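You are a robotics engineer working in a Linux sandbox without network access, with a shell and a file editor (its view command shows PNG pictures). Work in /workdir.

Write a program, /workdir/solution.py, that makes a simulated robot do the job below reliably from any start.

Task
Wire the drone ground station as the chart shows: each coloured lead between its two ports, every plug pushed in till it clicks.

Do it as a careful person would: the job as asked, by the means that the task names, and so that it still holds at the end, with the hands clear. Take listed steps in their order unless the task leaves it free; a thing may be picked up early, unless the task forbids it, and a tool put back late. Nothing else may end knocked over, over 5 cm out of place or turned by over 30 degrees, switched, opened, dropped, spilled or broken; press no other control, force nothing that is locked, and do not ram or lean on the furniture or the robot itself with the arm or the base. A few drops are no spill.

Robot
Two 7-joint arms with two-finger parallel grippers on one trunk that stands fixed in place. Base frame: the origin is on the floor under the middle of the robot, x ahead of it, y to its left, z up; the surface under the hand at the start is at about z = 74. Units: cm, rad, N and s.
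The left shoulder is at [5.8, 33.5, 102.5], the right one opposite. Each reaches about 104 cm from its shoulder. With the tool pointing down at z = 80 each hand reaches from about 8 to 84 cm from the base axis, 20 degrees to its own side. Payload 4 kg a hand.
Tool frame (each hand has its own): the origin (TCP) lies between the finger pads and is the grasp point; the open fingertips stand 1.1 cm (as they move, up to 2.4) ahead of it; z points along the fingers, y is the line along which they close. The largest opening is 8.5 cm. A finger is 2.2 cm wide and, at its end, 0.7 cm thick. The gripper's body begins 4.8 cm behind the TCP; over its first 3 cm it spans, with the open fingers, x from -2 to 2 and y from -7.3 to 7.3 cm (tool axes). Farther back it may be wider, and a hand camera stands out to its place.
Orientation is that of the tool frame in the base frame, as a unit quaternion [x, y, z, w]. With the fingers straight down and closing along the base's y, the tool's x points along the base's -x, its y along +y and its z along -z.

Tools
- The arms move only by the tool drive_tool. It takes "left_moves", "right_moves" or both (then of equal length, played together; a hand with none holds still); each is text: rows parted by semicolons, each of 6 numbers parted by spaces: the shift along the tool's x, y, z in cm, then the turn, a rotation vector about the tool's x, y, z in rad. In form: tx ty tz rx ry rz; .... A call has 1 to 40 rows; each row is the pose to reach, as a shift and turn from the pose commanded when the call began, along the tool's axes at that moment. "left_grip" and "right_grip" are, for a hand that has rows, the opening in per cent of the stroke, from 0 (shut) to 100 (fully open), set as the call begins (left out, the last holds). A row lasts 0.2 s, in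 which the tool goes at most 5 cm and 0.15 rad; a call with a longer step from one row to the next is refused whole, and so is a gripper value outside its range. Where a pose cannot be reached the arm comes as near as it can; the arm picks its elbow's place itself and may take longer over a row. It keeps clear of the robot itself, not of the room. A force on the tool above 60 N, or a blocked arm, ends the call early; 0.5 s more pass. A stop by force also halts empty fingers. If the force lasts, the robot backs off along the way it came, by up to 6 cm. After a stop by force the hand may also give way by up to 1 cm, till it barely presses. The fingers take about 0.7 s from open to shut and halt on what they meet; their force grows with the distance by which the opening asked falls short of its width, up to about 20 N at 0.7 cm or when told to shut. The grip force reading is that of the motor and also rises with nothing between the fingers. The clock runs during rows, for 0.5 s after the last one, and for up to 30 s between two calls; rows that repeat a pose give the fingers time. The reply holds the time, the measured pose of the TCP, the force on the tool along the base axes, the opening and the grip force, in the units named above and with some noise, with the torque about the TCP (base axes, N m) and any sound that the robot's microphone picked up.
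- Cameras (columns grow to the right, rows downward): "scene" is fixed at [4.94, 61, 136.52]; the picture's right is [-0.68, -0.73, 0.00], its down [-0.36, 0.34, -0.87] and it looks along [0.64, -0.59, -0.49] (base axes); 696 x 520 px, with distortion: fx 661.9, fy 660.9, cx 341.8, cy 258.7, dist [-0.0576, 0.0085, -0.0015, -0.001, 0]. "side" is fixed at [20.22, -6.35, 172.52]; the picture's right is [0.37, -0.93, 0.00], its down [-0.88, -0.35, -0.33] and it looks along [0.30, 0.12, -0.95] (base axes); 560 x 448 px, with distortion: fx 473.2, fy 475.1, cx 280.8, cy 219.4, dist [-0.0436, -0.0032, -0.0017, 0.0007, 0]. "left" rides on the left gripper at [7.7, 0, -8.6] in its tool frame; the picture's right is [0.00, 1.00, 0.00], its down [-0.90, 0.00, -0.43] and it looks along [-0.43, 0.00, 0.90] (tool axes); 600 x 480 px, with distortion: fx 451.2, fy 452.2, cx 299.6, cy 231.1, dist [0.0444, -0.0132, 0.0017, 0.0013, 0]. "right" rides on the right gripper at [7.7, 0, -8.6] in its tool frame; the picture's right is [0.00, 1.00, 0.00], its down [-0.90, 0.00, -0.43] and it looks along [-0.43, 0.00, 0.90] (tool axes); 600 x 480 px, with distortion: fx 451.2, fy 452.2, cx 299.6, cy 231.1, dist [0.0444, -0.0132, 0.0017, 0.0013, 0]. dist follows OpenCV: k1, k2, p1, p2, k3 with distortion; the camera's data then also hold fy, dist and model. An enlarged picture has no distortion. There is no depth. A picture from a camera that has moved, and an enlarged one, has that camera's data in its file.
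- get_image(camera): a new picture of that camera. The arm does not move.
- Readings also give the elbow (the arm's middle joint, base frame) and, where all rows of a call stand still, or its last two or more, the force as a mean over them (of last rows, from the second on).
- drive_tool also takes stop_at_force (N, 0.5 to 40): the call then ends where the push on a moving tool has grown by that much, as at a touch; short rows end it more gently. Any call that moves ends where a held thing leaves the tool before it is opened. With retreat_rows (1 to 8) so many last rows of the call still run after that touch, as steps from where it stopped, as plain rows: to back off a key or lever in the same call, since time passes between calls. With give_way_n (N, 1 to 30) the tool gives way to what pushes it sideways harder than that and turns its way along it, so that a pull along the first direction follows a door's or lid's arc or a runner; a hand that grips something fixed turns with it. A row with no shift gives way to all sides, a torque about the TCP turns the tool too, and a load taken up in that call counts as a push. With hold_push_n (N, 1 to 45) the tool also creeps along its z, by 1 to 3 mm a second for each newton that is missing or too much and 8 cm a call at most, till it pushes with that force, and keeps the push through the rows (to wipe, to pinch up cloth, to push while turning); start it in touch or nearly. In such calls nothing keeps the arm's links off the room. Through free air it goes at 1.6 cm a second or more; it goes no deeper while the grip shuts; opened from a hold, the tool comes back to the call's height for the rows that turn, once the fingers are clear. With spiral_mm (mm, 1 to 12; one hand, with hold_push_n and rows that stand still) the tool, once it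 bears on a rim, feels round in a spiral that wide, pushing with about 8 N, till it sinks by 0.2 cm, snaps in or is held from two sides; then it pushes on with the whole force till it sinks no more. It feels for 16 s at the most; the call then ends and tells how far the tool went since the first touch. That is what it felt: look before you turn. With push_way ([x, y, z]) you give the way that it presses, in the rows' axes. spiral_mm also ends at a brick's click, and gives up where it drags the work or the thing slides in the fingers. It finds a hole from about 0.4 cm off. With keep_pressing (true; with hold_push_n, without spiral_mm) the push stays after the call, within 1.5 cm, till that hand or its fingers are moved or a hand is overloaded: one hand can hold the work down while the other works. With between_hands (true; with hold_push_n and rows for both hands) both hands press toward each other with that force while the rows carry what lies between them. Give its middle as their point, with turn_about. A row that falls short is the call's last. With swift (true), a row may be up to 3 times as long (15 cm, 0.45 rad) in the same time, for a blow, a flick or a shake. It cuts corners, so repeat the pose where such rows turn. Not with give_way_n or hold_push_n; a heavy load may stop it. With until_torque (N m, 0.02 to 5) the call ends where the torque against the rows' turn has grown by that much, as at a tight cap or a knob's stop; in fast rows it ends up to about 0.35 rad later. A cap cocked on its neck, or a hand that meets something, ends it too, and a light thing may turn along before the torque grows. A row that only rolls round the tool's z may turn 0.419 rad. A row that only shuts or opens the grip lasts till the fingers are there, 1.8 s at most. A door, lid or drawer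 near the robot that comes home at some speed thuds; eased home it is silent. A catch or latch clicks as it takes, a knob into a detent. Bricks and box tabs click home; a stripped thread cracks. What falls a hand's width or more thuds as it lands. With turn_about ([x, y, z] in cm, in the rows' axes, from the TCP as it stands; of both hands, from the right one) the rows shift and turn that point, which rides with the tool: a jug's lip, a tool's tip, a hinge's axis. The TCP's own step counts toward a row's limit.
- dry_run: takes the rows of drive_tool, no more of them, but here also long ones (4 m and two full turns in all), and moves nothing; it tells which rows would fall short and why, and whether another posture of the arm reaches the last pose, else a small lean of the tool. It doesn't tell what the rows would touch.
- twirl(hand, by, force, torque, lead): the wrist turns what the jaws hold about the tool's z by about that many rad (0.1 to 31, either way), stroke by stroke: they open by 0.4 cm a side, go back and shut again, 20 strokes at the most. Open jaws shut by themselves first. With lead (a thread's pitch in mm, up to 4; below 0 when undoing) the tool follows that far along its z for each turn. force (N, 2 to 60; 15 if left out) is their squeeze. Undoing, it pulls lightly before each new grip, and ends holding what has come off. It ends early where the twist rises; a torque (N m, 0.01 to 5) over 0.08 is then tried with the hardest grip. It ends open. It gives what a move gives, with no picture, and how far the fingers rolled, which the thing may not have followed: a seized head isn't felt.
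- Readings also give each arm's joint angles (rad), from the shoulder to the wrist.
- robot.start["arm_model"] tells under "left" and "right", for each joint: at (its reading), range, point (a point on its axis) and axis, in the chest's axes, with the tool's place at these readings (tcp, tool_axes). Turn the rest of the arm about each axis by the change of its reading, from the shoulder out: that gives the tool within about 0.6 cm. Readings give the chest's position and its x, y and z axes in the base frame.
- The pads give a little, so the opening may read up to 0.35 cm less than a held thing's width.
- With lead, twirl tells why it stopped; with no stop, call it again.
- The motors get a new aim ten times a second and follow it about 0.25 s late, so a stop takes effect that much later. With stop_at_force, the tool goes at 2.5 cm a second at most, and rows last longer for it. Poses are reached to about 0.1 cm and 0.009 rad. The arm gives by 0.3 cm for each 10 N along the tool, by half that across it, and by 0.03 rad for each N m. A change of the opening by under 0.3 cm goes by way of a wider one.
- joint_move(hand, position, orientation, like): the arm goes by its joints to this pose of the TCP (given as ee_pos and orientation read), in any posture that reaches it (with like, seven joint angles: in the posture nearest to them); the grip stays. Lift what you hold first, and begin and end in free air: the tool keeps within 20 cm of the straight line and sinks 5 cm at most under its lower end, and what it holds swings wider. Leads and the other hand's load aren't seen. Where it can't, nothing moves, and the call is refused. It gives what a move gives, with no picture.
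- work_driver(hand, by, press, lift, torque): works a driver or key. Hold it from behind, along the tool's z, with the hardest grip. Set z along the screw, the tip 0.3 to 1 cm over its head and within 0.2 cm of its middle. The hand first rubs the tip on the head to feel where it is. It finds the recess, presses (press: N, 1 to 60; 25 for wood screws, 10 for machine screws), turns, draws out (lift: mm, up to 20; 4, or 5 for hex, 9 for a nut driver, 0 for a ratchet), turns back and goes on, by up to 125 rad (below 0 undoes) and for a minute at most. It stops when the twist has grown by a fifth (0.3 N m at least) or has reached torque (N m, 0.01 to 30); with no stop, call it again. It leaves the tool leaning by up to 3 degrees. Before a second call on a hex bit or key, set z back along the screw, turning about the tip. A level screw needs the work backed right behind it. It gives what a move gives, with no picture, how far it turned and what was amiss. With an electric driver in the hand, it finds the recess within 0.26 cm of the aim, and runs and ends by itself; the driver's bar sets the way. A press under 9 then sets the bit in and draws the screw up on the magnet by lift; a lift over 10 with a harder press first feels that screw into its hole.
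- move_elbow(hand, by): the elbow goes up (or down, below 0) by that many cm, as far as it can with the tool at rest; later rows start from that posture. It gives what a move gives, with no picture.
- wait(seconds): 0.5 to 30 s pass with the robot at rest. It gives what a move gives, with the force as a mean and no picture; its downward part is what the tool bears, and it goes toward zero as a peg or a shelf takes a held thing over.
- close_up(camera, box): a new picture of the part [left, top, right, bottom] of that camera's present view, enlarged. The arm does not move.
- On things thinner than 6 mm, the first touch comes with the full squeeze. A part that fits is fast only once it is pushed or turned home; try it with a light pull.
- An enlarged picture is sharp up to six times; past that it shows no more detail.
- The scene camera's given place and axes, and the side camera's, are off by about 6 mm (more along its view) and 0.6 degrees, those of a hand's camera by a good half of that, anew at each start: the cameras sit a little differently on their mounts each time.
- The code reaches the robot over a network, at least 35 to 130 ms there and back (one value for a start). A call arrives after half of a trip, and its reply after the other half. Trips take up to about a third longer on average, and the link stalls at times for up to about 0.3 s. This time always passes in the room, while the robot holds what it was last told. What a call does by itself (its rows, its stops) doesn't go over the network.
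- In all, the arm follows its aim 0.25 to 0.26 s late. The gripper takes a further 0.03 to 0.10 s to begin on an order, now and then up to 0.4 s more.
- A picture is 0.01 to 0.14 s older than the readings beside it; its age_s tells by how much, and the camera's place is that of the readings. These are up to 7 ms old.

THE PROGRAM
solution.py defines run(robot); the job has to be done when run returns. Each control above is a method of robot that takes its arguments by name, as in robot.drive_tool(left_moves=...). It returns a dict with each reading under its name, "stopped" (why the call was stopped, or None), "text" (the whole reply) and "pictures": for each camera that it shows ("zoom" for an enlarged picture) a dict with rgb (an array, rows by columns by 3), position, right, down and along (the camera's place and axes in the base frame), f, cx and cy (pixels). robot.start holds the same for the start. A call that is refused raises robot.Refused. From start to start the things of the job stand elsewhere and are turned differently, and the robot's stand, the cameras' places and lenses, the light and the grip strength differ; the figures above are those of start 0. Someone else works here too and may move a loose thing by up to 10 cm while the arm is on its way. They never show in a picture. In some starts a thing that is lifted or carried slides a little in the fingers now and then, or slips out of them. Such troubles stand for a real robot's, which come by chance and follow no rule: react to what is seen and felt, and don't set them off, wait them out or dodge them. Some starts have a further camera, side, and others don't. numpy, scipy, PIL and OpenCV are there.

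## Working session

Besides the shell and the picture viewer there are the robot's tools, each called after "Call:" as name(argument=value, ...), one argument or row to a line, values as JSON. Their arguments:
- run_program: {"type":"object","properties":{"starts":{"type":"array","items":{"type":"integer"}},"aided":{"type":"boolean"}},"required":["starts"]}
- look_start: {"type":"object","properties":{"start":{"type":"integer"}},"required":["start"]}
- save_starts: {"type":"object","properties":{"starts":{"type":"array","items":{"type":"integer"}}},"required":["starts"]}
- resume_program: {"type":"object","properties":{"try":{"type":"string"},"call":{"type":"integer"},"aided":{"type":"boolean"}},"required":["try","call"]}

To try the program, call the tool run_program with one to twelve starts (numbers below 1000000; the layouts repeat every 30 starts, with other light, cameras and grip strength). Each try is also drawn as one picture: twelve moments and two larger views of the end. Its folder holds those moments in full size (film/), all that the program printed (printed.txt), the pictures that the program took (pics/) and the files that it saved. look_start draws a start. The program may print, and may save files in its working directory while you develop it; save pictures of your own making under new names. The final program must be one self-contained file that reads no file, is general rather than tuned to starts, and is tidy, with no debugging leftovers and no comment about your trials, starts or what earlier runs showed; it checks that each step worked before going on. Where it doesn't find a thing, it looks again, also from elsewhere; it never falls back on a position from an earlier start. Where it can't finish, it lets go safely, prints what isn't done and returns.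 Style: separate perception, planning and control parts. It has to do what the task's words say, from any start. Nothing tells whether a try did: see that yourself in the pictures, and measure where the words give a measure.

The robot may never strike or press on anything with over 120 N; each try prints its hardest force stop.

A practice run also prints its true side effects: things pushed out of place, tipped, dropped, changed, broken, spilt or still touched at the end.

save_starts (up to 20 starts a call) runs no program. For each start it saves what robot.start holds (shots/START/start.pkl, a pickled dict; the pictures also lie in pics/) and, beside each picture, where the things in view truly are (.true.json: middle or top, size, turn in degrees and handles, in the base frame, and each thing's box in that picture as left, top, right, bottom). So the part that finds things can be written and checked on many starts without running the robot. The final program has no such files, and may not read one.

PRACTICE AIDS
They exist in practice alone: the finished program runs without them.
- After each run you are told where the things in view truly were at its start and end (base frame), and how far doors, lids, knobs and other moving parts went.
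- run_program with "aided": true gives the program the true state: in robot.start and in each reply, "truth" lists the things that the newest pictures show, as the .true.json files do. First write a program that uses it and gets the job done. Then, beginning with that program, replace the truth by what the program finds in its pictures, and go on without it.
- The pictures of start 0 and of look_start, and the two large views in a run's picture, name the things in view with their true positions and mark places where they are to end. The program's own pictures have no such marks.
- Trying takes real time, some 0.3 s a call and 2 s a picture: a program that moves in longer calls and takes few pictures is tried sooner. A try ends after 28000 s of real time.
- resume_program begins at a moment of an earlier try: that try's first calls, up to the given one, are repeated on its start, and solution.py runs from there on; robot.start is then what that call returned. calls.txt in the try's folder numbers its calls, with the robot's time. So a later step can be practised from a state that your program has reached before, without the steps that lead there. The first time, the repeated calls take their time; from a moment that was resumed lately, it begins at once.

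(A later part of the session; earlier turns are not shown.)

View /workdir/dev/m.png

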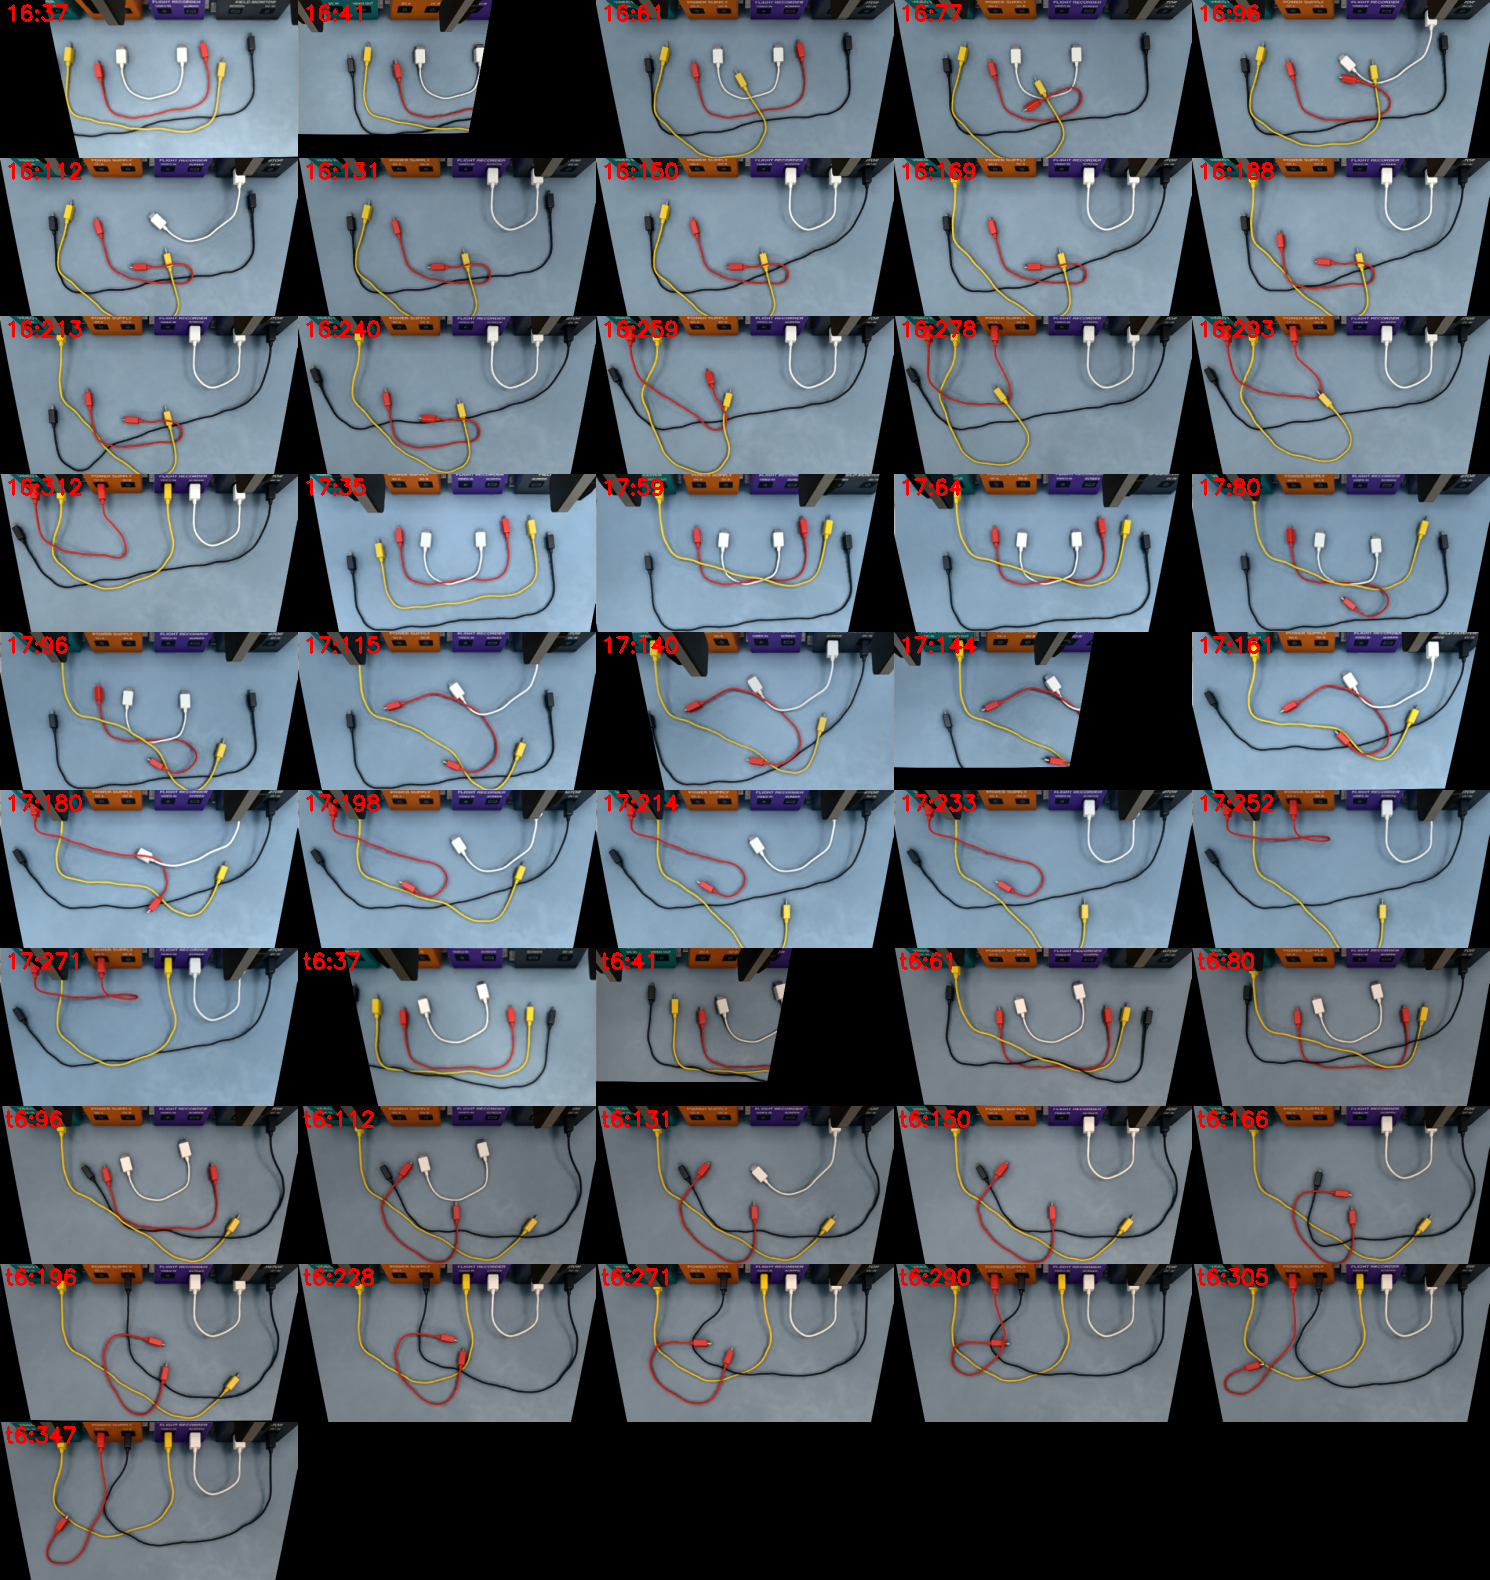

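```bash
cd /workdir; ls; ls dev src; wc -l src/*; cat dev/build.sh
```

```text
dev
pics
runs
shots
solution.py
src
start0
dev:
base.py
build.sh
cam.py
e1.py
e2.py
e3.py
e4.py
e5.py
e6.py
held.py
hooks.py
hreg.py
ik.py
ik2.py
lay.py
lib.py
logs.py
m.png
mont.py
ord.py
rec.py
reg.py
scene0.png
scene1.png
scene2.png
seq.py
show.py
side0.png
side1.png
side2.png
sl.sh
src_011
src_012
surv.py
t1.py
t2.py
t3.py
t4.py
t5.py
t6.py
t7.py
t8.py
t9.py
tr.sh

src:
a_geom.py
b_station.py
b_wiring.py
c_plugs.py
d_plan.py
e_control.py
f_job.py
  201 src/a_geom.py
  123 src/b_station.py
   43 src/b_wiring.py
  331 src/c_plugs.py
  336 src/d_plan.py
   92 src/e_control.py
  370 src/f_job.py
 1496 total
cd /workdir; cat src/a_geom.py src/b_station.py src/b_wiring.py src/c_plugs.py src/d_plan.py src/e_control.py src/f_job.py dev/rec.py dev/hooks.py > solution.py; python3 -m pyflakes solution.py 2>/dev/null; python3 -c "import solution"
```

```bash
cd /workdir; cat src/a_geom.py src/b_station.py
```

```text
"""Wires the drone ground station: four coloured leads, eight plugs, each pushed in till it clicks.

Lengths are in cm, angles in rad, forces in N; places are in the robot's base frame.
"""
from contextlib import suppress
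from dataclasses import dataclass
from functools import lru_cache
from itertools import islice, product

import cv2
import numpy as np
from scipy import ndimage
from scipy.optimize import least_squares
from scipy.spatial.transform import Rotation

UP = np.array([0.0, 0.0, 1.0])
ROUGH_TABLE_Z = 74.0
STROKE = 8.5

# The four boxes from left to right: name, colour, middle along the row, width, height, depth.
BOXES = [
    ("video receiver", "teal", 20.2, 10.6, 7.2, 6.8),
    ("power supply", "orange", 6.8, 10.6, 7.6, 8.8),
    ("flight recorder", "purple", -6.6, 10.6, 7.2, 6.8),
    ("field monitor", "grey", -21.5, 13.6, 15.2, 5.6),
]
# Their ports from left to right: name, kind of socket, place along the row.
PORTS = [
    ("receiver DC IN", "dc", 22.9), ("receiver VIDEO OUT", "video", 17.5),
    ("supply DC A", "dc", 9.5), ("supply DC B", "dc", 4.1),
    ("recorder VIDEO IN", "video", -3.9), ("recorder SCREEN", "screen", -9.3),
    ("monitor SCREEN", "screen", -18.22), ("monitor DC IN", "dc", -24.62),
]
PORT_HEIGHT = 3.6


@dataclass
class PlugKind:
    """A lead's plugs. A plug's frame lies in the middle of its body: x toward the pin, z up as it lies."""
    socket: str
    half: np.ndarray
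    pin: float
    length: float


BODY_HALF, BOOT_END, ROUNDING = 1.4, 2.4, 0.15
LEADS = {
    "red": PlugKind("dc", np.array([BODY_HALF, 0.7, 0.7]), 1.0, 48.0),
    "black": PlugKind("dc", np.array([BODY_HALF, 0.7, 0.7]), 1.0, 72.0),
    "yellow": PlugKind("video", np.array([BODY_HALF, 0.7, 0.7]), 1.5, 62.0),
    "white": PlugKind("screen", np.array([BODY_HALF, 1.05, 0.6]), 1.0, 27.0),
}


# ---------------------------------------------------------------- geometry

def rotation(rotvec):
    return Rotation.from_rotvec(rotvec).as_matrix()


def rotvec(matrix):
    return Rotation.from_matrix(matrix).as_rotvec()


def turned(yaw, pitch=0.0, roll=0.0):
    """Axes (as columns) of a thing heading `yaw`, nose down by `pitch`."""
    return Rotation.from_euler("ZYX", [yaw, pitch, roll]).as_matrix()


def tool_axes(yaw, lean):
    """Fingers down and closing across the heading `yaw`, the wrist leaning back by `lean`."""
    return turned(yaw, -lean) @ np.diag([-1.0, 1.0, -1.0])


def wrap(angle):
    return (angle + np.pi) % (2 * np.pi) - np.pi


def ramp(values, zero, one):
    return np.clip((values - zero) / (one - zero), 0, 1)


def box_corners(low, high):
    return np.array([[x, y, z] for x in (low[0], high[0]) for y in (low[1], high[1]) for z in (low[2], high[2])], float)


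@dataclass
class Pose:
    place: np.ndarray
    axes: np.ndarray

    def shifted(self, shift):
        return Pose(self.place + shift, self.axes)

    def toward(self, other, share):
        turn = rotvec(self.axes.T @ other.axes)
        return Pose(self.place + share * (other.place - self.place), self.axes @ rotation(share * turn))

    def apart(self, other):
        """Distance and angle to another pose."""
        return np.linalg.norm(other.place - self.place), np.linalg.norm(rotvec(self.axes.T @ other.axes))

    def carry(self, other):
        """A pose given in this pose's frame, in the outer frame."""
        return Pose(self.place + self.axes @ other.place, self.axes @ other.axes)

    def inverse(self):
        return Pose(-self.axes.T @ self.place, self.axes.T)


CAMERA = Pose(np.array([7.683, 0.0, -8.608]), np.array([[0, -0.9028, -0.4301], [1, 0, 0], [0, -0.4301, 0.9028]]))


class View:
    """A picture with its camera; `mount` corrects the camera's place (shift, then turn, in its own axes)."""

    def __init__(self, picture, mount=np.zeros(6)):
        self.picture = picture
        self.rgb = np.ascontiguousarray(picture["rgb"])
        u, _, vt = np.linalg.svd(np.array([picture["right"], picture["down"], picture["along"]], float).T)
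        self.given = Pose(np.asarray(picture["position"], float), u @ vt)
        self.position = self.given.place + self.given.axes @ mount[:3]
        self.axes = self.given.axes @ rotation(mount[3:])
        self.focal = np.array([picture["f"], picture.get("fy", picture["f"])])
        self.middle = np.array([picture["cx"], picture["cy"]])
        self.lens = np.asarray(picture.get("dist", np.zeros(5)), float)

    def project(self, points):
        """Pixels of points; those behind the camera or far outside its field land off the picture."""
        local = (np.asarray(points, float) - self.position) @ self.axes
        depth = np.maximum(local[..., 2], 1e-3)
        x, y = np.clip(local[..., 0] / depth, -1.5, 1.5), np.clip(local[..., 1] / depth, -1.5, 1.5)
        k1, k2, p1, p2, k3 = self.lens
        r2 = x * x + y * y
        gain = 1 + r2 * (k1 + r2 * (k2 + r2 * k3))
        bent = np.stack([x * gain + 2 * p1 * x * y + p2 * (r2 + 2 * x * x),
                         y * gain + 2 * p2 * x * y + p1 * (r2 + 2 * y * y)], -1)
        return bent * self.focal + self.middle

    def rays(self, pixels):
        pixels = np.asarray(pixels, float)
        matrix = np.array([[self.focal[0], 0, self.middle[0]], [0, self.focal[1], self.middle[1]], [0, 0, 1]])
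        flat = cv2.undistortPoints(pixels.reshape(-1, 1, 2), matrix, self.lens).reshape(-1, 2)
        return (np.c_[flat, np.ones(len(flat))] @ self.axes.T).reshape(pixels.shape[:-1] + (3,))

    def on_plane(self, pixels, point, normal=UP):
        rays = self.rays(pixels)
        return self.position + rays * (((point - self.position) @ normal) / (rays @ normal))[..., None]

    def shows(self, pixels, margin=0):
        height, width = self.rgb.shape[:2]
        return np.all((pixels >= margin) & (pixels <= np.array([width, height]) - 1 - margin), axis=-1)

    def cover(self, solids):
        """Mask of the pixels that these convex solids (each given by its corners) take up."""
        mask = np.zeros(self.rgb.shape[:2], np.uint8)
        for corners in solids:
            shares = np.linspace(0, 1, 7)[:, None, None, None]
            points = (shares * corners[:, None] + (1 - shares) * corners[None]).reshape(-1, 3)
            points = points[(points - self.position) @ self.axes[:, 2] > 1.0]
            if len(points):
                cv2.fillConvexPoly(mask, cv2.convexHull(np.round(self.project(points)).astype(np.int32)), 1)
        return mask


def sample(image, pixels):
    """Values of an image at a grid (rows, columns, 2) of pixels; zero outside it."""
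    pixels = pixels.astype(np.float32)
    return cv2.remap(image, pixels[..., 0], pixels[..., 1], cv2.INTER_LINEAR)


def grid(middle, across, down, half_width, half_height, step):
    """Points of a flat patch, as rows by columns by 3."""
    columns = np.arange(-round(half_width / step), round(half_width / step) + 1) * step
    rows = np.arange(-round(half_height / step), round(half_height / step) + 1) * step
    return middle + columns[None, :, None] * across + rows[:, None, None] * down


@dataclass
class Station:
    """The row of boxes. Its own axes: x into the boxes' fronts, y to the left, z up from the table."""
    origin: np.ndarray
    yaw: float
    ports: np.ndarray = None

    def __post_init__(self):
        self.axes = turned(self.yaw)
        self.inward, self.left = self.axes[:, 0], self.axes[:, 1]
        self.table_z = self.origin[2]
        if self.ports is None:
            self.ports = self.to_base([[0.0, along, PORT_HEIGHT] for _, _, along in PORTS])

    def to_base(self, points):
        return self.origin + np.asarray(points, float) @ self.axes.T

    def to_own(self, points):
        return (np.asarray(points, float) - self.origin) @ self.axes

    def box_solids(self):
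        return [self.to_base(box_corners([0, y - width / 2, 0], [depth, y + width / 2, height]))
                for _, _, y, width, height, depth in BOXES]

# ---------------------------------------------------------------- perception: boxes and ports

BOX_HUES = {"teal": (160, 197), "orange": (12, 36), "purple": (248, 290)}


def box_colour_masks(rgb):
    hsv = cv2.cvtColor(cv2.GaussianBlur(rgb, (0, 0), 1.0).astype(np.float32) / 255, cv2.COLOR_RGB2HSV)
    vivid = (hsv[..., 1] > 0.42) & (hsv[..., 2] > 0.1)
    return {name: vivid & (hsv[..., 0] > low) & (hsv[..., 0] < high) for name, (low, high) in BOX_HUES.items()}


def find_station(view):
    """Rough place of the row, from the colours of the three low boxes; None if they don't show."""
    masks = box_colour_masks(view.rgb)
    models, seeds = [], []
    for _, colour, along, width, height, depth in BOXES[:3]:
        spread = along + np.linspace(-0.46, 0.46, 7) * width
        inside = [[x, y, z] for y in spread
                  for x, z in ((0, 0.5), (0, 1.6), (0.4, height), (0.5 * depth, height), (depth - 0.4, height))]
        outside = [[x, y, z] for y in spread for x, z in ((-0.5, 0), (-1.5, 0), (depth + 0.8, height))]
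        models.append((masks[colour], np.array(inside), np.array(outside)))
        count, _, stats, middles = cv2.connectedComponentsWithStats(masks[colour].astype(np.uint8))
        for blob in 1 + np.argsort(-stats[1:count, cv2.CC_STAT_AREA])[:3]:
            spot = view.on_plane(middles[blob], (ROUGH_TABLE_Z + 0.8 * height) * UP)
            seeds.append(spot[:2] - [0.3 * depth, along])

    def scores(places, yaw):
        total = 0.0
        for mask, inside, outside in models:
            for points, sign in ((inside, 1.0), (outside, -0.6)):
                pixels = view.project(places[:, None] + points @ turned(yaw).T)
                total = total + sign * sample(mask.astype(np.float32), pixels).mean(axis=1) / len(models)
        return total

    def best_near(place, yaw, reach, swing):
        places = grid(np.r_[place[:2], ROUGH_TABLE_Z], *np.eye(3)[:2], reach, reach, reach / 8).reshape(-1, 3)
        yaws = yaw + np.linspace(-swing, swing, 9)
        table = np.array([scores(places, angle) for angle in yaws])
        row, column = np.unravel_index(np.argmax(table), table.shape)
        return table[row, column], places[column], yaws[row]

    if not seeds:
        return None
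    _, place, yaw = max((best_near(seed, 0.0, 6.0, 0.4) for seed in seeds), key=lambda found: found[0])
    score, place, yaw = best_near(place, yaw, 1.2, 0.08)
    return Station(place, yaw) if score > 0.6 else None


PORT_STEP = 0.04


def port_template(kind):
    """The bright rim of a socket, and the dark bezel round it, as seen square on."""
    across, down = np.moveaxis(grid(np.zeros(3), *np.eye(3)[:2], 1.6, 1.2, PORT_STEP)[..., :2], -1, 0)
    if kind == "screen":
        off_rim = np.maximum(np.abs(across) - 0.8, np.abs(down) - 0.325)
    else:
        off_rim = np.hypot(across, down) - (0.375 if kind == "dc" else 0.275)
    rim = np.exp(-0.5 * (off_rim / 0.07) ** 2)
    surround = (np.abs(across) > 1.4) | (np.abs(down) > 1.0)
    return rim.astype(np.float32), surround.astype(np.float32)


def peak(surface):
    """Height and (column, row) of the top of a surface, to a fraction of a cell."""
    row, column = np.unravel_index(np.argmax(surface[1:-1, 1:-1]), np.array(surface.shape) - 2)
    patch = surface[row:row + 3, column:column + 3]
    shift = [np.clip(0.5 * (a - c) / min(a - 2 * b + c, -1e-9), -1, 1) for a, b, c in (patch[1], patch[:, 1])]
    return patch[1, 1], np.array([column + 1, row + 1]) + shift


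def find_port(view, station, index, reach):
    """Pixel of the middle of an empty port within `reach` of where it is expected, or None."""
    points = grid(station.ports[index], -station.left, -UP, 1.6 + reach, 1.2 + reach, PORT_STEP)
    pixels = view.project(points)
    patch = sample(view.rgb.astype(np.float32), pixels)
    rim, surround = port_template(PORTS[index][1])
    tone = np.sqrt(patch.max(axis=2))
    _, rough = peak(cv2.matchTemplate(tone, rim + 0.7 * surround, cv2.TM_CCOEFF_NORMED))
    trim = (14, 14) if PORTS[index][1] == "screen" else (14, 24)
    match = cv2.matchTemplate(patch.mean(axis=2), rim[trim[0]:-trim[0], trim[1]:-trim[1]], cv2.TM_CCOEFF_NORMED)
    corner = np.round(rough).astype(int) + [trim[1] - 5, trim[0] - 5]
    score, fine = peak(match[corner[1]:corner[1] + 11, corner[0]:corner[0] + 11])
    column, row = corner + fine - [trim[1], trim[0]] + np.array(rim.shape[::-1]) // 2
    spot = points[0, 0] - column * PORT_STEP * station.left - row * PORT_STEP * UP
    outline = spot + np.array([[a * station.left + b * UP] for a in (-1, 1) for b in (-0.6, 0.6)])
    if score < 0.6 or not view.shows(view.project(outline), 2).all():
        return None
    return view.project(spot)


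def fit_station(sightings, station):
    """Ports' places and the hand cameras' mounts that best explain (side, picture, port, pixel) sightings.

    Returns the station, the mounts and the typical miss in pixels.
    """
    nominal = np.array([[0.0, along, PORT_HEIGHT] for _, _, along in PORTS])
    groups = {}
    for side, picture, index, pixel in sightings:
        groups.setdefault(id(picture), (side, picture, [], []))
        groups[id(picture)][2].append(index)
        groups[id(picture)][3].append(pixel)

    def unpack(values):
        ports = values[:3] + (nominal + values[16:].reshape(-1, 3)) @ turned(values[3]).T
        return ports, {"left": values[4:10], "right": values[10:16]}

    def misses(values):
        ports, mounts = unpack(values)
        return np.concatenate([(View(picture, mounts[side]).project(ports[indices]) - pixels).ravel()
                               for side, picture, indices, pixels in groups.values()])

    def residuals(values):
        usual = np.r_[np.tile([0.4] * 3 + [0.007] * 3, 2), np.full(nominal.size, 0.1)]
        return np.r_[misses(values) / 0.25, values[4:] / usual]

    start = np.r_[station.origin, station.yaw, np.zeros(12 + nominal.size)]
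    values = least_squares(residuals, start, x_scale="jac").x
    values = least_squares(residuals, values, x_scale="jac", loss="soft_l1", f_scale=2.0).x
    ports, mounts = unpack(values)
    return Station(values[:3], values[3], ports), mounts, float(np.median(np.abs(misses(values))))
```

```bash
cd /workdir; cat src/d_plan.py
```

```text
# ---------------------------------------------------------------- planning

HAND_BLOCKS = [([-2.0, -7.0, -10.0], [2.0, 7.0, -4.8]), ([-5.6, -2.5, -12.3], [-3.5, 2.5, -8.6]),
               ([3.5, -2.0, -12.0], [9.7, 2.0, -8.6]), ([-4.5, -4.5, -22.0], [4.5, 4.5, -10.0]),
               ([0.0, -4.5, -17.5], [7.6, 4.5, -14.0])]
SHOULDER, UPPER_ARM, FOREARM, WRIST_BEHIND = np.array([5.8, 33.5, 102.5]), 42.1, 31.4, 31.0
JOINT_LIMITS = np.array([3.05, 2.2, 3.05, 2.53, 3.05, 2.04, 3.05])
SWIVELS = np.arange(0.3, 1.4, 0.15)
SIDES = {"left": 1.0, "right": -1.0}
# What stands round the leads, in the station's axes: the boxes, the aerials, the chart and the battery stand.
OBSTACLES = [([0, y - width / 2, 0], [depth, y + width / 2, height]) for _, _, y, width, height, depth in BOXES]
OBSTACLES += [([4, 15, 0], [7, 25.5, 13]), ([12, -40, 0], [30, 40, 32]),
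              ([-17.5, -46, 0], [0, -34.5, 2.5]), ([-15.5, -44, 0], [-2.5, -36.2, 7.8])]
HOVER, CARRY_HEIGHT, CABLE_WIDTH = 9.0, 8.5, 0.55
# Ways to take a plug, each with what it costs: the hand's lean, the fingers' place along the body, their spare opening.
LEANS = {0.2: 0.0, 0.45: 0.3, 0.35: 0.4, 0.0: 0.7}
SHIFTS = {-0.15: 0.0, -0.55: 0.3, 0.15: 0.4, -0.9: 0.8}
SPARES = {1.2: 0.0, 0.7: 0.5}


@lru_cache
def hand_points(opening):
    """Points all over the hand's surface, in the tool frame."""
    points = []
    for low, high in finger_blocks(opening) + HAND_BLOCKS:
        lines = [np.linspace(a, b, 2 + int((b - a) / 1.0)) for a, b in zip(low, high)]
        block = np.array(np.meshgrid(*lines)).reshape(3, -1).T
        points.append(block[np.any((block == low) | (block == high), axis=1)])
    return np.concatenate(points)


def clearance(station, pose, opening, plugs):
    """The least distance from the hand to the obstacles and to these (colour, pose) plugs."""
    points = pose.place + hand_points(opening) @ pose.axes.T

    def distance(local, low, high):
        beyond = np.maximum(low - local, local - high)
        return np.where(beyond.max(axis=1) > 0, np.linalg.norm(np.maximum(beyond, 0), axis=1), beyond.max(axis=1)).min()

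    own = station.to_own(points)
    gaps = [distance(own, np.array(low), np.array(high)) for low, high in OBSTACLES]
    for colour, other in plugs:
        if np.linalg.norm(other.place - pose.place) < 12:
            half = LEADS[colour].half
            gaps.append(distance((points - other.place) @ other.axes, -half - [0.8, 0, 0], half + [0.5, 0, 0]))
    return min(gaps)


def wrist_offset(side, pose):
    return pose.place - WRIST_BEHIND * pose.axes[:, 2] - SHOULDER * [1, SIDES[side], 1]


def looking_at(side, spot, yaw, lean, distance):
    """Tool pose at which the hand's camera has `spot` in the middle of its picture, or the nearest one in reach."""
    axes = tool_axes(yaw, lean)
    pose = Pose(spot - axes @ (CAMERA.place + distance * CAMERA.axes[:, 2]), axes)
    offset = wrist_offset(side, pose)
    level = np.linalg.norm(offset[:2])
    allowed = np.clip(level, np.sqrt(max(29 ** 2 - offset[2] ** 2, 0)), np.sqrt(max(69 ** 2 - offset[2] ** 2, 400)))
    return pose.shifted(offset * [1, 1, 0] * (allowed / level - 1))


def postures(side, pose):
    """Joint angles that reach a pose, one row for each swivel of the elbow from upright to outward.

    The right arm is the mirror image of the left one, with the same readings.
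    """
    mirror = np.array([1, SIDES[side], 1])
    reach = wrist_offset(side, pose) * mirror
    span = np.clip(np.linalg.norm(reach), 12, UPPER_ARM + FOREARM - 0.01)
    toward = reach / np.linalg.norm(reach)
    outward = np.cross(UP, toward) / np.hypot(*toward[:2])
    bulge = np.outer(np.cos(SWIVELS), np.cross(toward, outward)) + np.outer(np.sin(SWIVELS), outward)
    spread = np.arccos((UPPER_ARM ** 2 + span ** 2 - FOREARM ** 2) / (2 * UPPER_ARM * span))
    bend = np.arccos((span ** 2 - UPPER_ARM ** 2 - FOREARM ** 2) / (2 * UPPER_ARM * FOREARM))
    upper, hinge = np.cos(spread) * toward + np.sin(spread) * bulge, np.cross(bulge, toward)
    shoulder = Rotation.from_matrix(np.stack([np.cross(hinge, upper), hinge, upper], -1))
    hand = Rotation.from_matrix(mirror[:, None] * pose.axes * mirror * [-1, -1, 1])
    wrist = (shoulder * Rotation.from_euler("Y", bend)).inv() * hand
    return np.c_[shoulder.as_euler("ZYZ") * [-1, 1, 1], np.full(len(SWIVELS), bend), wrist.as_euler("ZYZ")]


def strain(side, pose):
    """What it costs an arm to work at a pose: much where a joint comes near its end."""
    angles = postures(side, pose)
    angles[:, 6] += 2 * np.pi * (angles[:, 6] < -1.0)
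    play = (JOINT_LIMITS - np.abs(angles)).min(axis=1).max()
    return 1.5 * ramp(play, 0.35, 0.05) + ramp(np.linalg.norm(wrist_offset(side, pose)), 66, 73) + 100 * (play < 0.03)


def pinching(pose, half, lean, shift):
    """Tool pose that has a thing of these half sizes between the pads, the fingertips just above its underside."""
    axes = tool_axes(np.arctan2(pose.axes[1, 0], pose.axes[0, 0]), lean)
    tip = pose.place + shift * pose.axes[:, 0] + (0.12 + 1.1 * np.sin(lean) - half[2]) * UP
    return Pose(tip - fingertip(2 * half[1]) * axes[:, 2], axes)


def backed_off(pose, distance):
    return pose.shifted(-distance * pose.axes[:, 2])


def carrying_way(station, colour, start, goal):
    """Tool poses that take a held plug from `start` to `goal`.

    The farther it goes, the higher it is lifted, so that its cable passes over the plugs on the table.
    """
    here, there = station.to_own(start.place), station.to_own(goal.place)
    height = np.clip(0.7 * abs(there[1] - here[1]), CARRY_HEIGHT, max(0.35 * LEADS[colour].length, CARRY_HEIGHT))
    back = -8.0 - 0.7 * (height - CARRY_HEIGHT)
    return [Pose(station.to_base([min(own[0], back), own[1], max(own[2], height)]), pose.axes)
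            for own, pose in ((here, start), (there, goal))] + [goal]


def clutter(sight, colour, pose, half, lean, shift, spare):
    """How much of other things a picture shows where the fingers have to go, and over what they are to take."""
    own = 1 - sight.view.cover([pose.place + box_corners(-half - 0.15, half + 0.15) @ pose.axes.T])
    others = np.max([ink for other, ink in sight.ink.items() if other != colour], axis=0) * (1 - sight.fingers)
    things = np.maximum(others, sight.ink[colour]) * (own & ~(sight.fingers | sight.boxes))

    def share(image, across, half_width, height):
        middle = np.array([shift - (height + half[2]) * np.tan(lean), across, height])
        patch = grid(middle, *np.eye(3)[:2], 1.2, half_width, 0.1)
        return sample(image, sight.view.project(pose.place + patch @ pose.axes.T)).mean()

    lane = (spare / 2 + 0.9) / 2
    beside = sum(share(things, side * (half[1] + lane), lane, height) for side in (-1, 1) for height in (-0.4, 0.6))
    return 2.5 * beside + 20 * max(share(others, 0, max(half[1] - 0.3, 0.1), half[2]) - 0.03, 0)


def clutter_cost(plug, pose, half, lean, shift, spare):
    amount = np.max([clutter(sight, plug.colour, pose, half, lean, shift, spare) for sight in plug.sights])
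    return amount + 4 * ramp(amount, 0.6, 1.4)


class Layout:
    """The leads as they lie now: which port each loose plug is for, and in which order to take them."""

    def __init__(self, station, wiring, seated, plugs):
        self.station, self.seated, self.plugs = station, seated, plugs
        self.spans = {colour: [PORTS[port][2] for port, wired in enumerate(wiring) if wired == colour][::-1]
                      for colour in LEADS}
        self.tight = [colour for colour, (right, left) in self.spans.items() if left - right < 15]
        self.short = min(LEADS, key=lambda colour: LEADS[colour].length)
        self.places = [station.to_own(plug.pose.place)[:2] for plug in plugs]
        self.ports = [self.port_for(index, wiring) for index in range(len(plugs))]
        self.goals = [PORTS[port][2] for port in self.ports]

    def partners(self, index):
        """The other loose plug of the same lead, as a list of one or none."""
        return [other for other, plug in enumerate(self.plugs) if plug.colour == self.plugs[index].colour and other != index]

    def port_for(self, index, wiring):
        """Of a lead's two loose plugs, the left one takes the left port."""
        free = [port for port, colour in enumerate(wiring) if colour == self.plugs[index].colour and port not in self.seated]
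        along = self.places[index][1]
        for other in self.partners(index):
            return free[0] if along > self.places[other][1] else free[-1]
        return min(free, key=lambda port: abs(PORTS[port][2] - along))

    def in_loop(self, colour, places):
        """How surely these places lie inside the loop that a lead makes between its ports, or under it."""
        right, left = self.spans[colour]
        depth = 3 + (LEADS[colour].length - (left - right)) / 2
        x, y = np.moveaxis(np.asarray(places)[..., :2], -1, 0)
        return ramp(np.minimum(y - right, left - y), -4, -1.5) * ramp(x + depth, -4, -2)

    def blocks(self, index, colour):
        """Whether a plug lies where this lead will hang in a tight loop, or hangs already."""
        return (colour in self.tight and self.plugs[index].colour not in (colour, self.short)
                and self.in_loop(colour, self.places[index]) > 0.4)

    def harm(self, first, later, first_alone, later_alone):
        """The trouble that plugging in one makes for another; a plug is alone once its lead's other end is in."""
        colour, start, goal = self.plugs[first].colour, self.places[first][1], self.goals[first]
        other, here, there = self.plugs[later].colour, self.places[later], self.goals[later]
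        length = LEADS[colour].length
        if colour == other:
            room = np.sign(goal - there) * (goal - here[1])
            return 150 / length * (ramp(room, 9, -3) + ramp(room, -2, -8))
        if self.blocks(later, colour):
            return 2.2 if colour == self.short else 1.0
        if colour == self.short:
            return 0.0
        back = np.arange(2.0, 19.0)
        leg = np.c_[-back, goal + np.clip(start - goal, -16, 16) * (0.2 if first_alone else 0.42) * ramp(back, 4, 13)]
        ends = [later] + self.partners(later)
        tether = np.clip(here[1] - self.goals[ends[-1]], 12 - LEADS[other].length, LEADS[other].length - 12)
        if not later_alone and abs(self.goals[ends[-1]] + tether - here[1]) > 2:
            here = np.array([-11.5, self.goals[ends[-1]] + tether])
        covered = 4.0 * np.max(np.exp(-(np.linalg.norm(leg - here, axis=1) / 2.8) ** 2))
        for partner in [] if first_alone else self.partners(first):
            far = self.places[partner][1]
            covered += 3.0 * ramp(abs(goal - far), length - 18, length - 10) * ((here[1] - goal) * (here[1] - far) < 0)
        passed = [(self.places[end][1] - start) * (self.places[end][1] - goal) < 0 for end in ends]
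        hooked = 1.5 * (any(passed) and (goal - here[1]) * (goal - there) < 0)
        fenced = first_alone * self.in_loop(colour, here) * (0.3 + 1.5 * ramp(here[0], -13, -17))
        return covered + 0.3 * passed[0] + hooked + fenced + 0.3 * (length > LEADS[other].length)

    def order_costs(self):
        """For each plug, what going first costs against the best order of them all."""
        harm = lru_cache(maxsize=None)(self.harm)

        def leading(first, rest):
            alone = [rest.isdisjoint(self.partners(index)) for index in range(len(self.plugs))]
            return sum(harm(first, later, alone[first], alone[later]) for later in rest) + least(rest)

        @lru_cache(maxsize=None)
        def least(rest):
            return min((leading(first, rest - {first}) for first in rest), default=0.0)

        everyone = frozenset(range(len(self.plugs)))
        return [leading(first, everyone - {first}) - least(everyone) for first in range(len(self.plugs))]

    def bodies(self, but=None):
        """All plugs, in their ports or loose, as (colour, pose)."""
        return ([(colour, seated_pose(self.station, port)) for port, colour in self.seated.items()]
                + [(plug.colour, plug.pose) for plug in self.plugs if plug is not but])

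    def body_grasps(self, index, purposes):
        """The ways to take a plug by its body; `purposes` gives what each purpose costs."""
        plug, port = self.plugs[index], self.ports[index]
        half, strains = LEADS[plug.colour].half, {}
        for lean, shift, spare in product(LEANS, SHIFTS, SPARES):
            pose, opening = pinching(plug.pose, half, lean, shift), 2 * half[1] + spare
            room = min(clearance(self.station, backed_off(pose, back), opening, self.bodies(plug)) for back in (0, 3))
            if room < 0.1:
                continue
            seating = seated_pose(self.station, port).carry(plug.pose.inverse().carry(pose))
            fit = clearance(self.station, seating, 2 * half[1], [])
            cost = LEANS[lean] + SHIFTS[shift] + SPARES[spare] + ramp(room, 0.5, 0.1)
            cost += clutter_cost(plug, plug.pose, half, lean, shift, spare)
            for side in SIDES:
                if (side, lean) not in strains:
                    strains[side, lean] = strain(side, pose), strain(side, seating)
                taking, plugging = strains[side, lean]
                plugging += ramp(fit, 0.5, 0.2) + 100 * (fit < 0.2)
                for purpose, extra in purposes.items():
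                    total = cost + extra + taking + plugging * (purpose == "plug in")
                    yield Grasp(total, plug, port, side, purpose, (lean, shift), pose, opening)

    def cable_grasps(self, index, extra):
        """The ways to pinch a plug's cable, so as to draw the plug out from where it can't be taken."""
        plug, half = self.plugs[index], np.array([1.5, CABLE_WIDTH / 2, CABLE_WIDTH / 2])
        for step in range(0, len(plug.cable) - 1, 2):
            near = plug.cable[max(step - 1, 0):step + 2]
            if near[:, 4].mean() < 0.4 or plug.cable[:step + 1, 4].mean() < 0.3:
                continue
            place = np.r_[plug.cable[step, :2], self.station.table_z + half[2]]
            for turn, lean in product((0, np.pi), (0.0, 0.2, 0.45)):
                site = Pose(place, turned(near[:, 3].mean() + turn))
                pose, opening = pinching(site, half, lean, 0.0), CABLE_WIDTH + 1.4
                room = min(clearance(self.station, backed_off(pose, back), opening, self.bodies()) for back in (0, 3))
                if room > 0.1:
                    cost = extra + 0.08 * step + lean + ramp(room, 0.5, 0.1) + clutter_cost(plug, site, half, lean, 0.0, 1.4)
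                    for side in SIDES:
                        yield Grasp(cost + strain(side, pose), plug, self.ports[index], side, "draw out", (lean, step), pose, opening)

    def purposes(self, index, order):
        """What it costs to plug in, set aside or draw out a plug now, given what each costs to go first."""
        costs = {"plug in": order[index], "set aside": order[index] + 3.0, "draw out": order[index] + 3.5}
        if any(self.blocks(other, self.plugs[index].colour) for other in range(len(self.plugs))):
            costs["plug in"] += 4.0
        for colour in (colour for colour in self.tight if self.blocks(index, colour)):
            due = [cost for plug, cost in zip(self.plugs, order) if plug.colour == colour]
            if due:
                costs["set aside"] = min(min(due) + 0.8, costs["set aside"])
                costs["draw out"] = min(min(due) + 3.0, costs["draw out"])
            else:
                costs["plug in"] += 8.0 if colour == self.short else 1.0
                costs["set aside"] += 8.0 if colour == self.short else 1.0
        return {purpose: cost + 3 * ramp(self.plugs[index].score, 0.8, 0.45) for purpose, cost in costs.items()}

    def grasps(self):
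        """All ways to go on, each with its cost."""
        order, found = self.order_costs(), []
        for index in range(len(self.plugs)):
            costs = self.purposes(index, order)
            found += self.cable_grasps(index, costs.pop("draw out"))
            found += self.body_grasps(index, costs)
        return [grasp for grasp in found if grasp.cost < 100]

    def resting_poses(self, grasp, sight):
        """Poses in which to leave the plug on the table, clear of other things; the best first."""
        plug, station = grasp.plug, self.station
        now, goal = station.to_own(plug.pose.place)[:2], PORTS[grasp.port][2]
        spots = grid(np.array([-14.0, 0, LEADS[plug.colour].half[2]]), *np.eye(3)[:2], 8, 28, 1.0).reshape(-1, 3)
        patch = grid(np.array([-0.3, 0, 0]), *np.eye(3)[:2], 2.5, 2.75, 0.25).reshape(-1, 3)
        pixels = sight.view.project(station.to_base(spots[:, None] + patch))
        things = np.max([ink for other, ink in sight.ink.items() if other != plug.colour], axis=0)
        shown = sight.view.shows(pixels) & (sample(sight.fingers | sight.off_table, pixels) == 0)
        costs = 25 * np.where(shown, sample(things, pixels), 0.03).mean(axis=1)
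        for port, (_, _, along) in enumerate(PORTS):
            weight = 5 if port in self.seated else 0 if port == grasp.port else 1
            costs += weight * ramp(np.abs(spots[:, 1] - along), 4.5, 2.5) * ramp(spots[:, 0], -14, -9)
        outward = np.sign(2 * goal - sum(self.spans[plug.colour]))
        wish, yaw = (now + [-11, goal]) / 2, 0.0
        if plug.colour == self.short:
            wish, yaw = np.array([-11.5, goal + 5 * outward]), 0.6 * outward
        else:
            costs += 6 * self.in_loop(self.short, spots + [2, 0, 0]) + 6 * self.in_loop(self.short, spots + [2, -6, 0])
            wish[0] = -19 if self.in_loop(self.short, now) > 0.4 else wish[0]
            for colour in set(self.tight) - {self.short, plug.colour}:
                costs += 6 * self.in_loop(colour, spots) + 2 * self.in_loop(colour, spots - [0, 1, 0])
                wish = np.array([max(now[0], -10), now[1] + 4]) if self.in_loop(colour, now) > 0.4 else wish
        costs += 0.15 * np.linalg.norm(spots[:, :2] - wish, axis=1)
        axes = turned(station.yaw + yaw)
        if grasp.purpose == "draw out":
            axes, shifts = plug.pose.axes, station.to_base(spots) - plug.pose.place
            pull = grasp.pose.place - plug.pose.place
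            lengths = np.linalg.norm(shifts, axis=1) + 1e-6
            along = shifts[:, :2] @ pull[:2] / (lengths * np.linalg.norm(pull[:2]))
            costs += 8 * ramp(along, 0.6, -0.2) + 8 * ramp(lengths, 5, 3) + 4 * ramp(lengths, 11, 16)
            held = station.to_own(station.to_base(spots) + pull)
            costs += 30 * (ramp(held[:, 1], 24, 28) + ramp(spots[:, 1], 20, 26) + ramp(held[:, 0], -26, -30))
        return [Pose(station.to_base(spots[index]), axes) for index in np.argsort(costs)]


@dataclass
class Grasp:
    """One way to take a lead: by a plug, to "plug in" or "set aside", or by its cable, to "draw out" that plug."""
    cost: float
    plug: Plug
    port: int
    side: str
    purpose: str
    style: tuple
    pose: Pose
    opening: float

    @property
    def holding(self):
        """The plug's pose in the tool frame when the grasp goes as planned."""
        return self.pose.inverse().carry(self.plug.pose)
```

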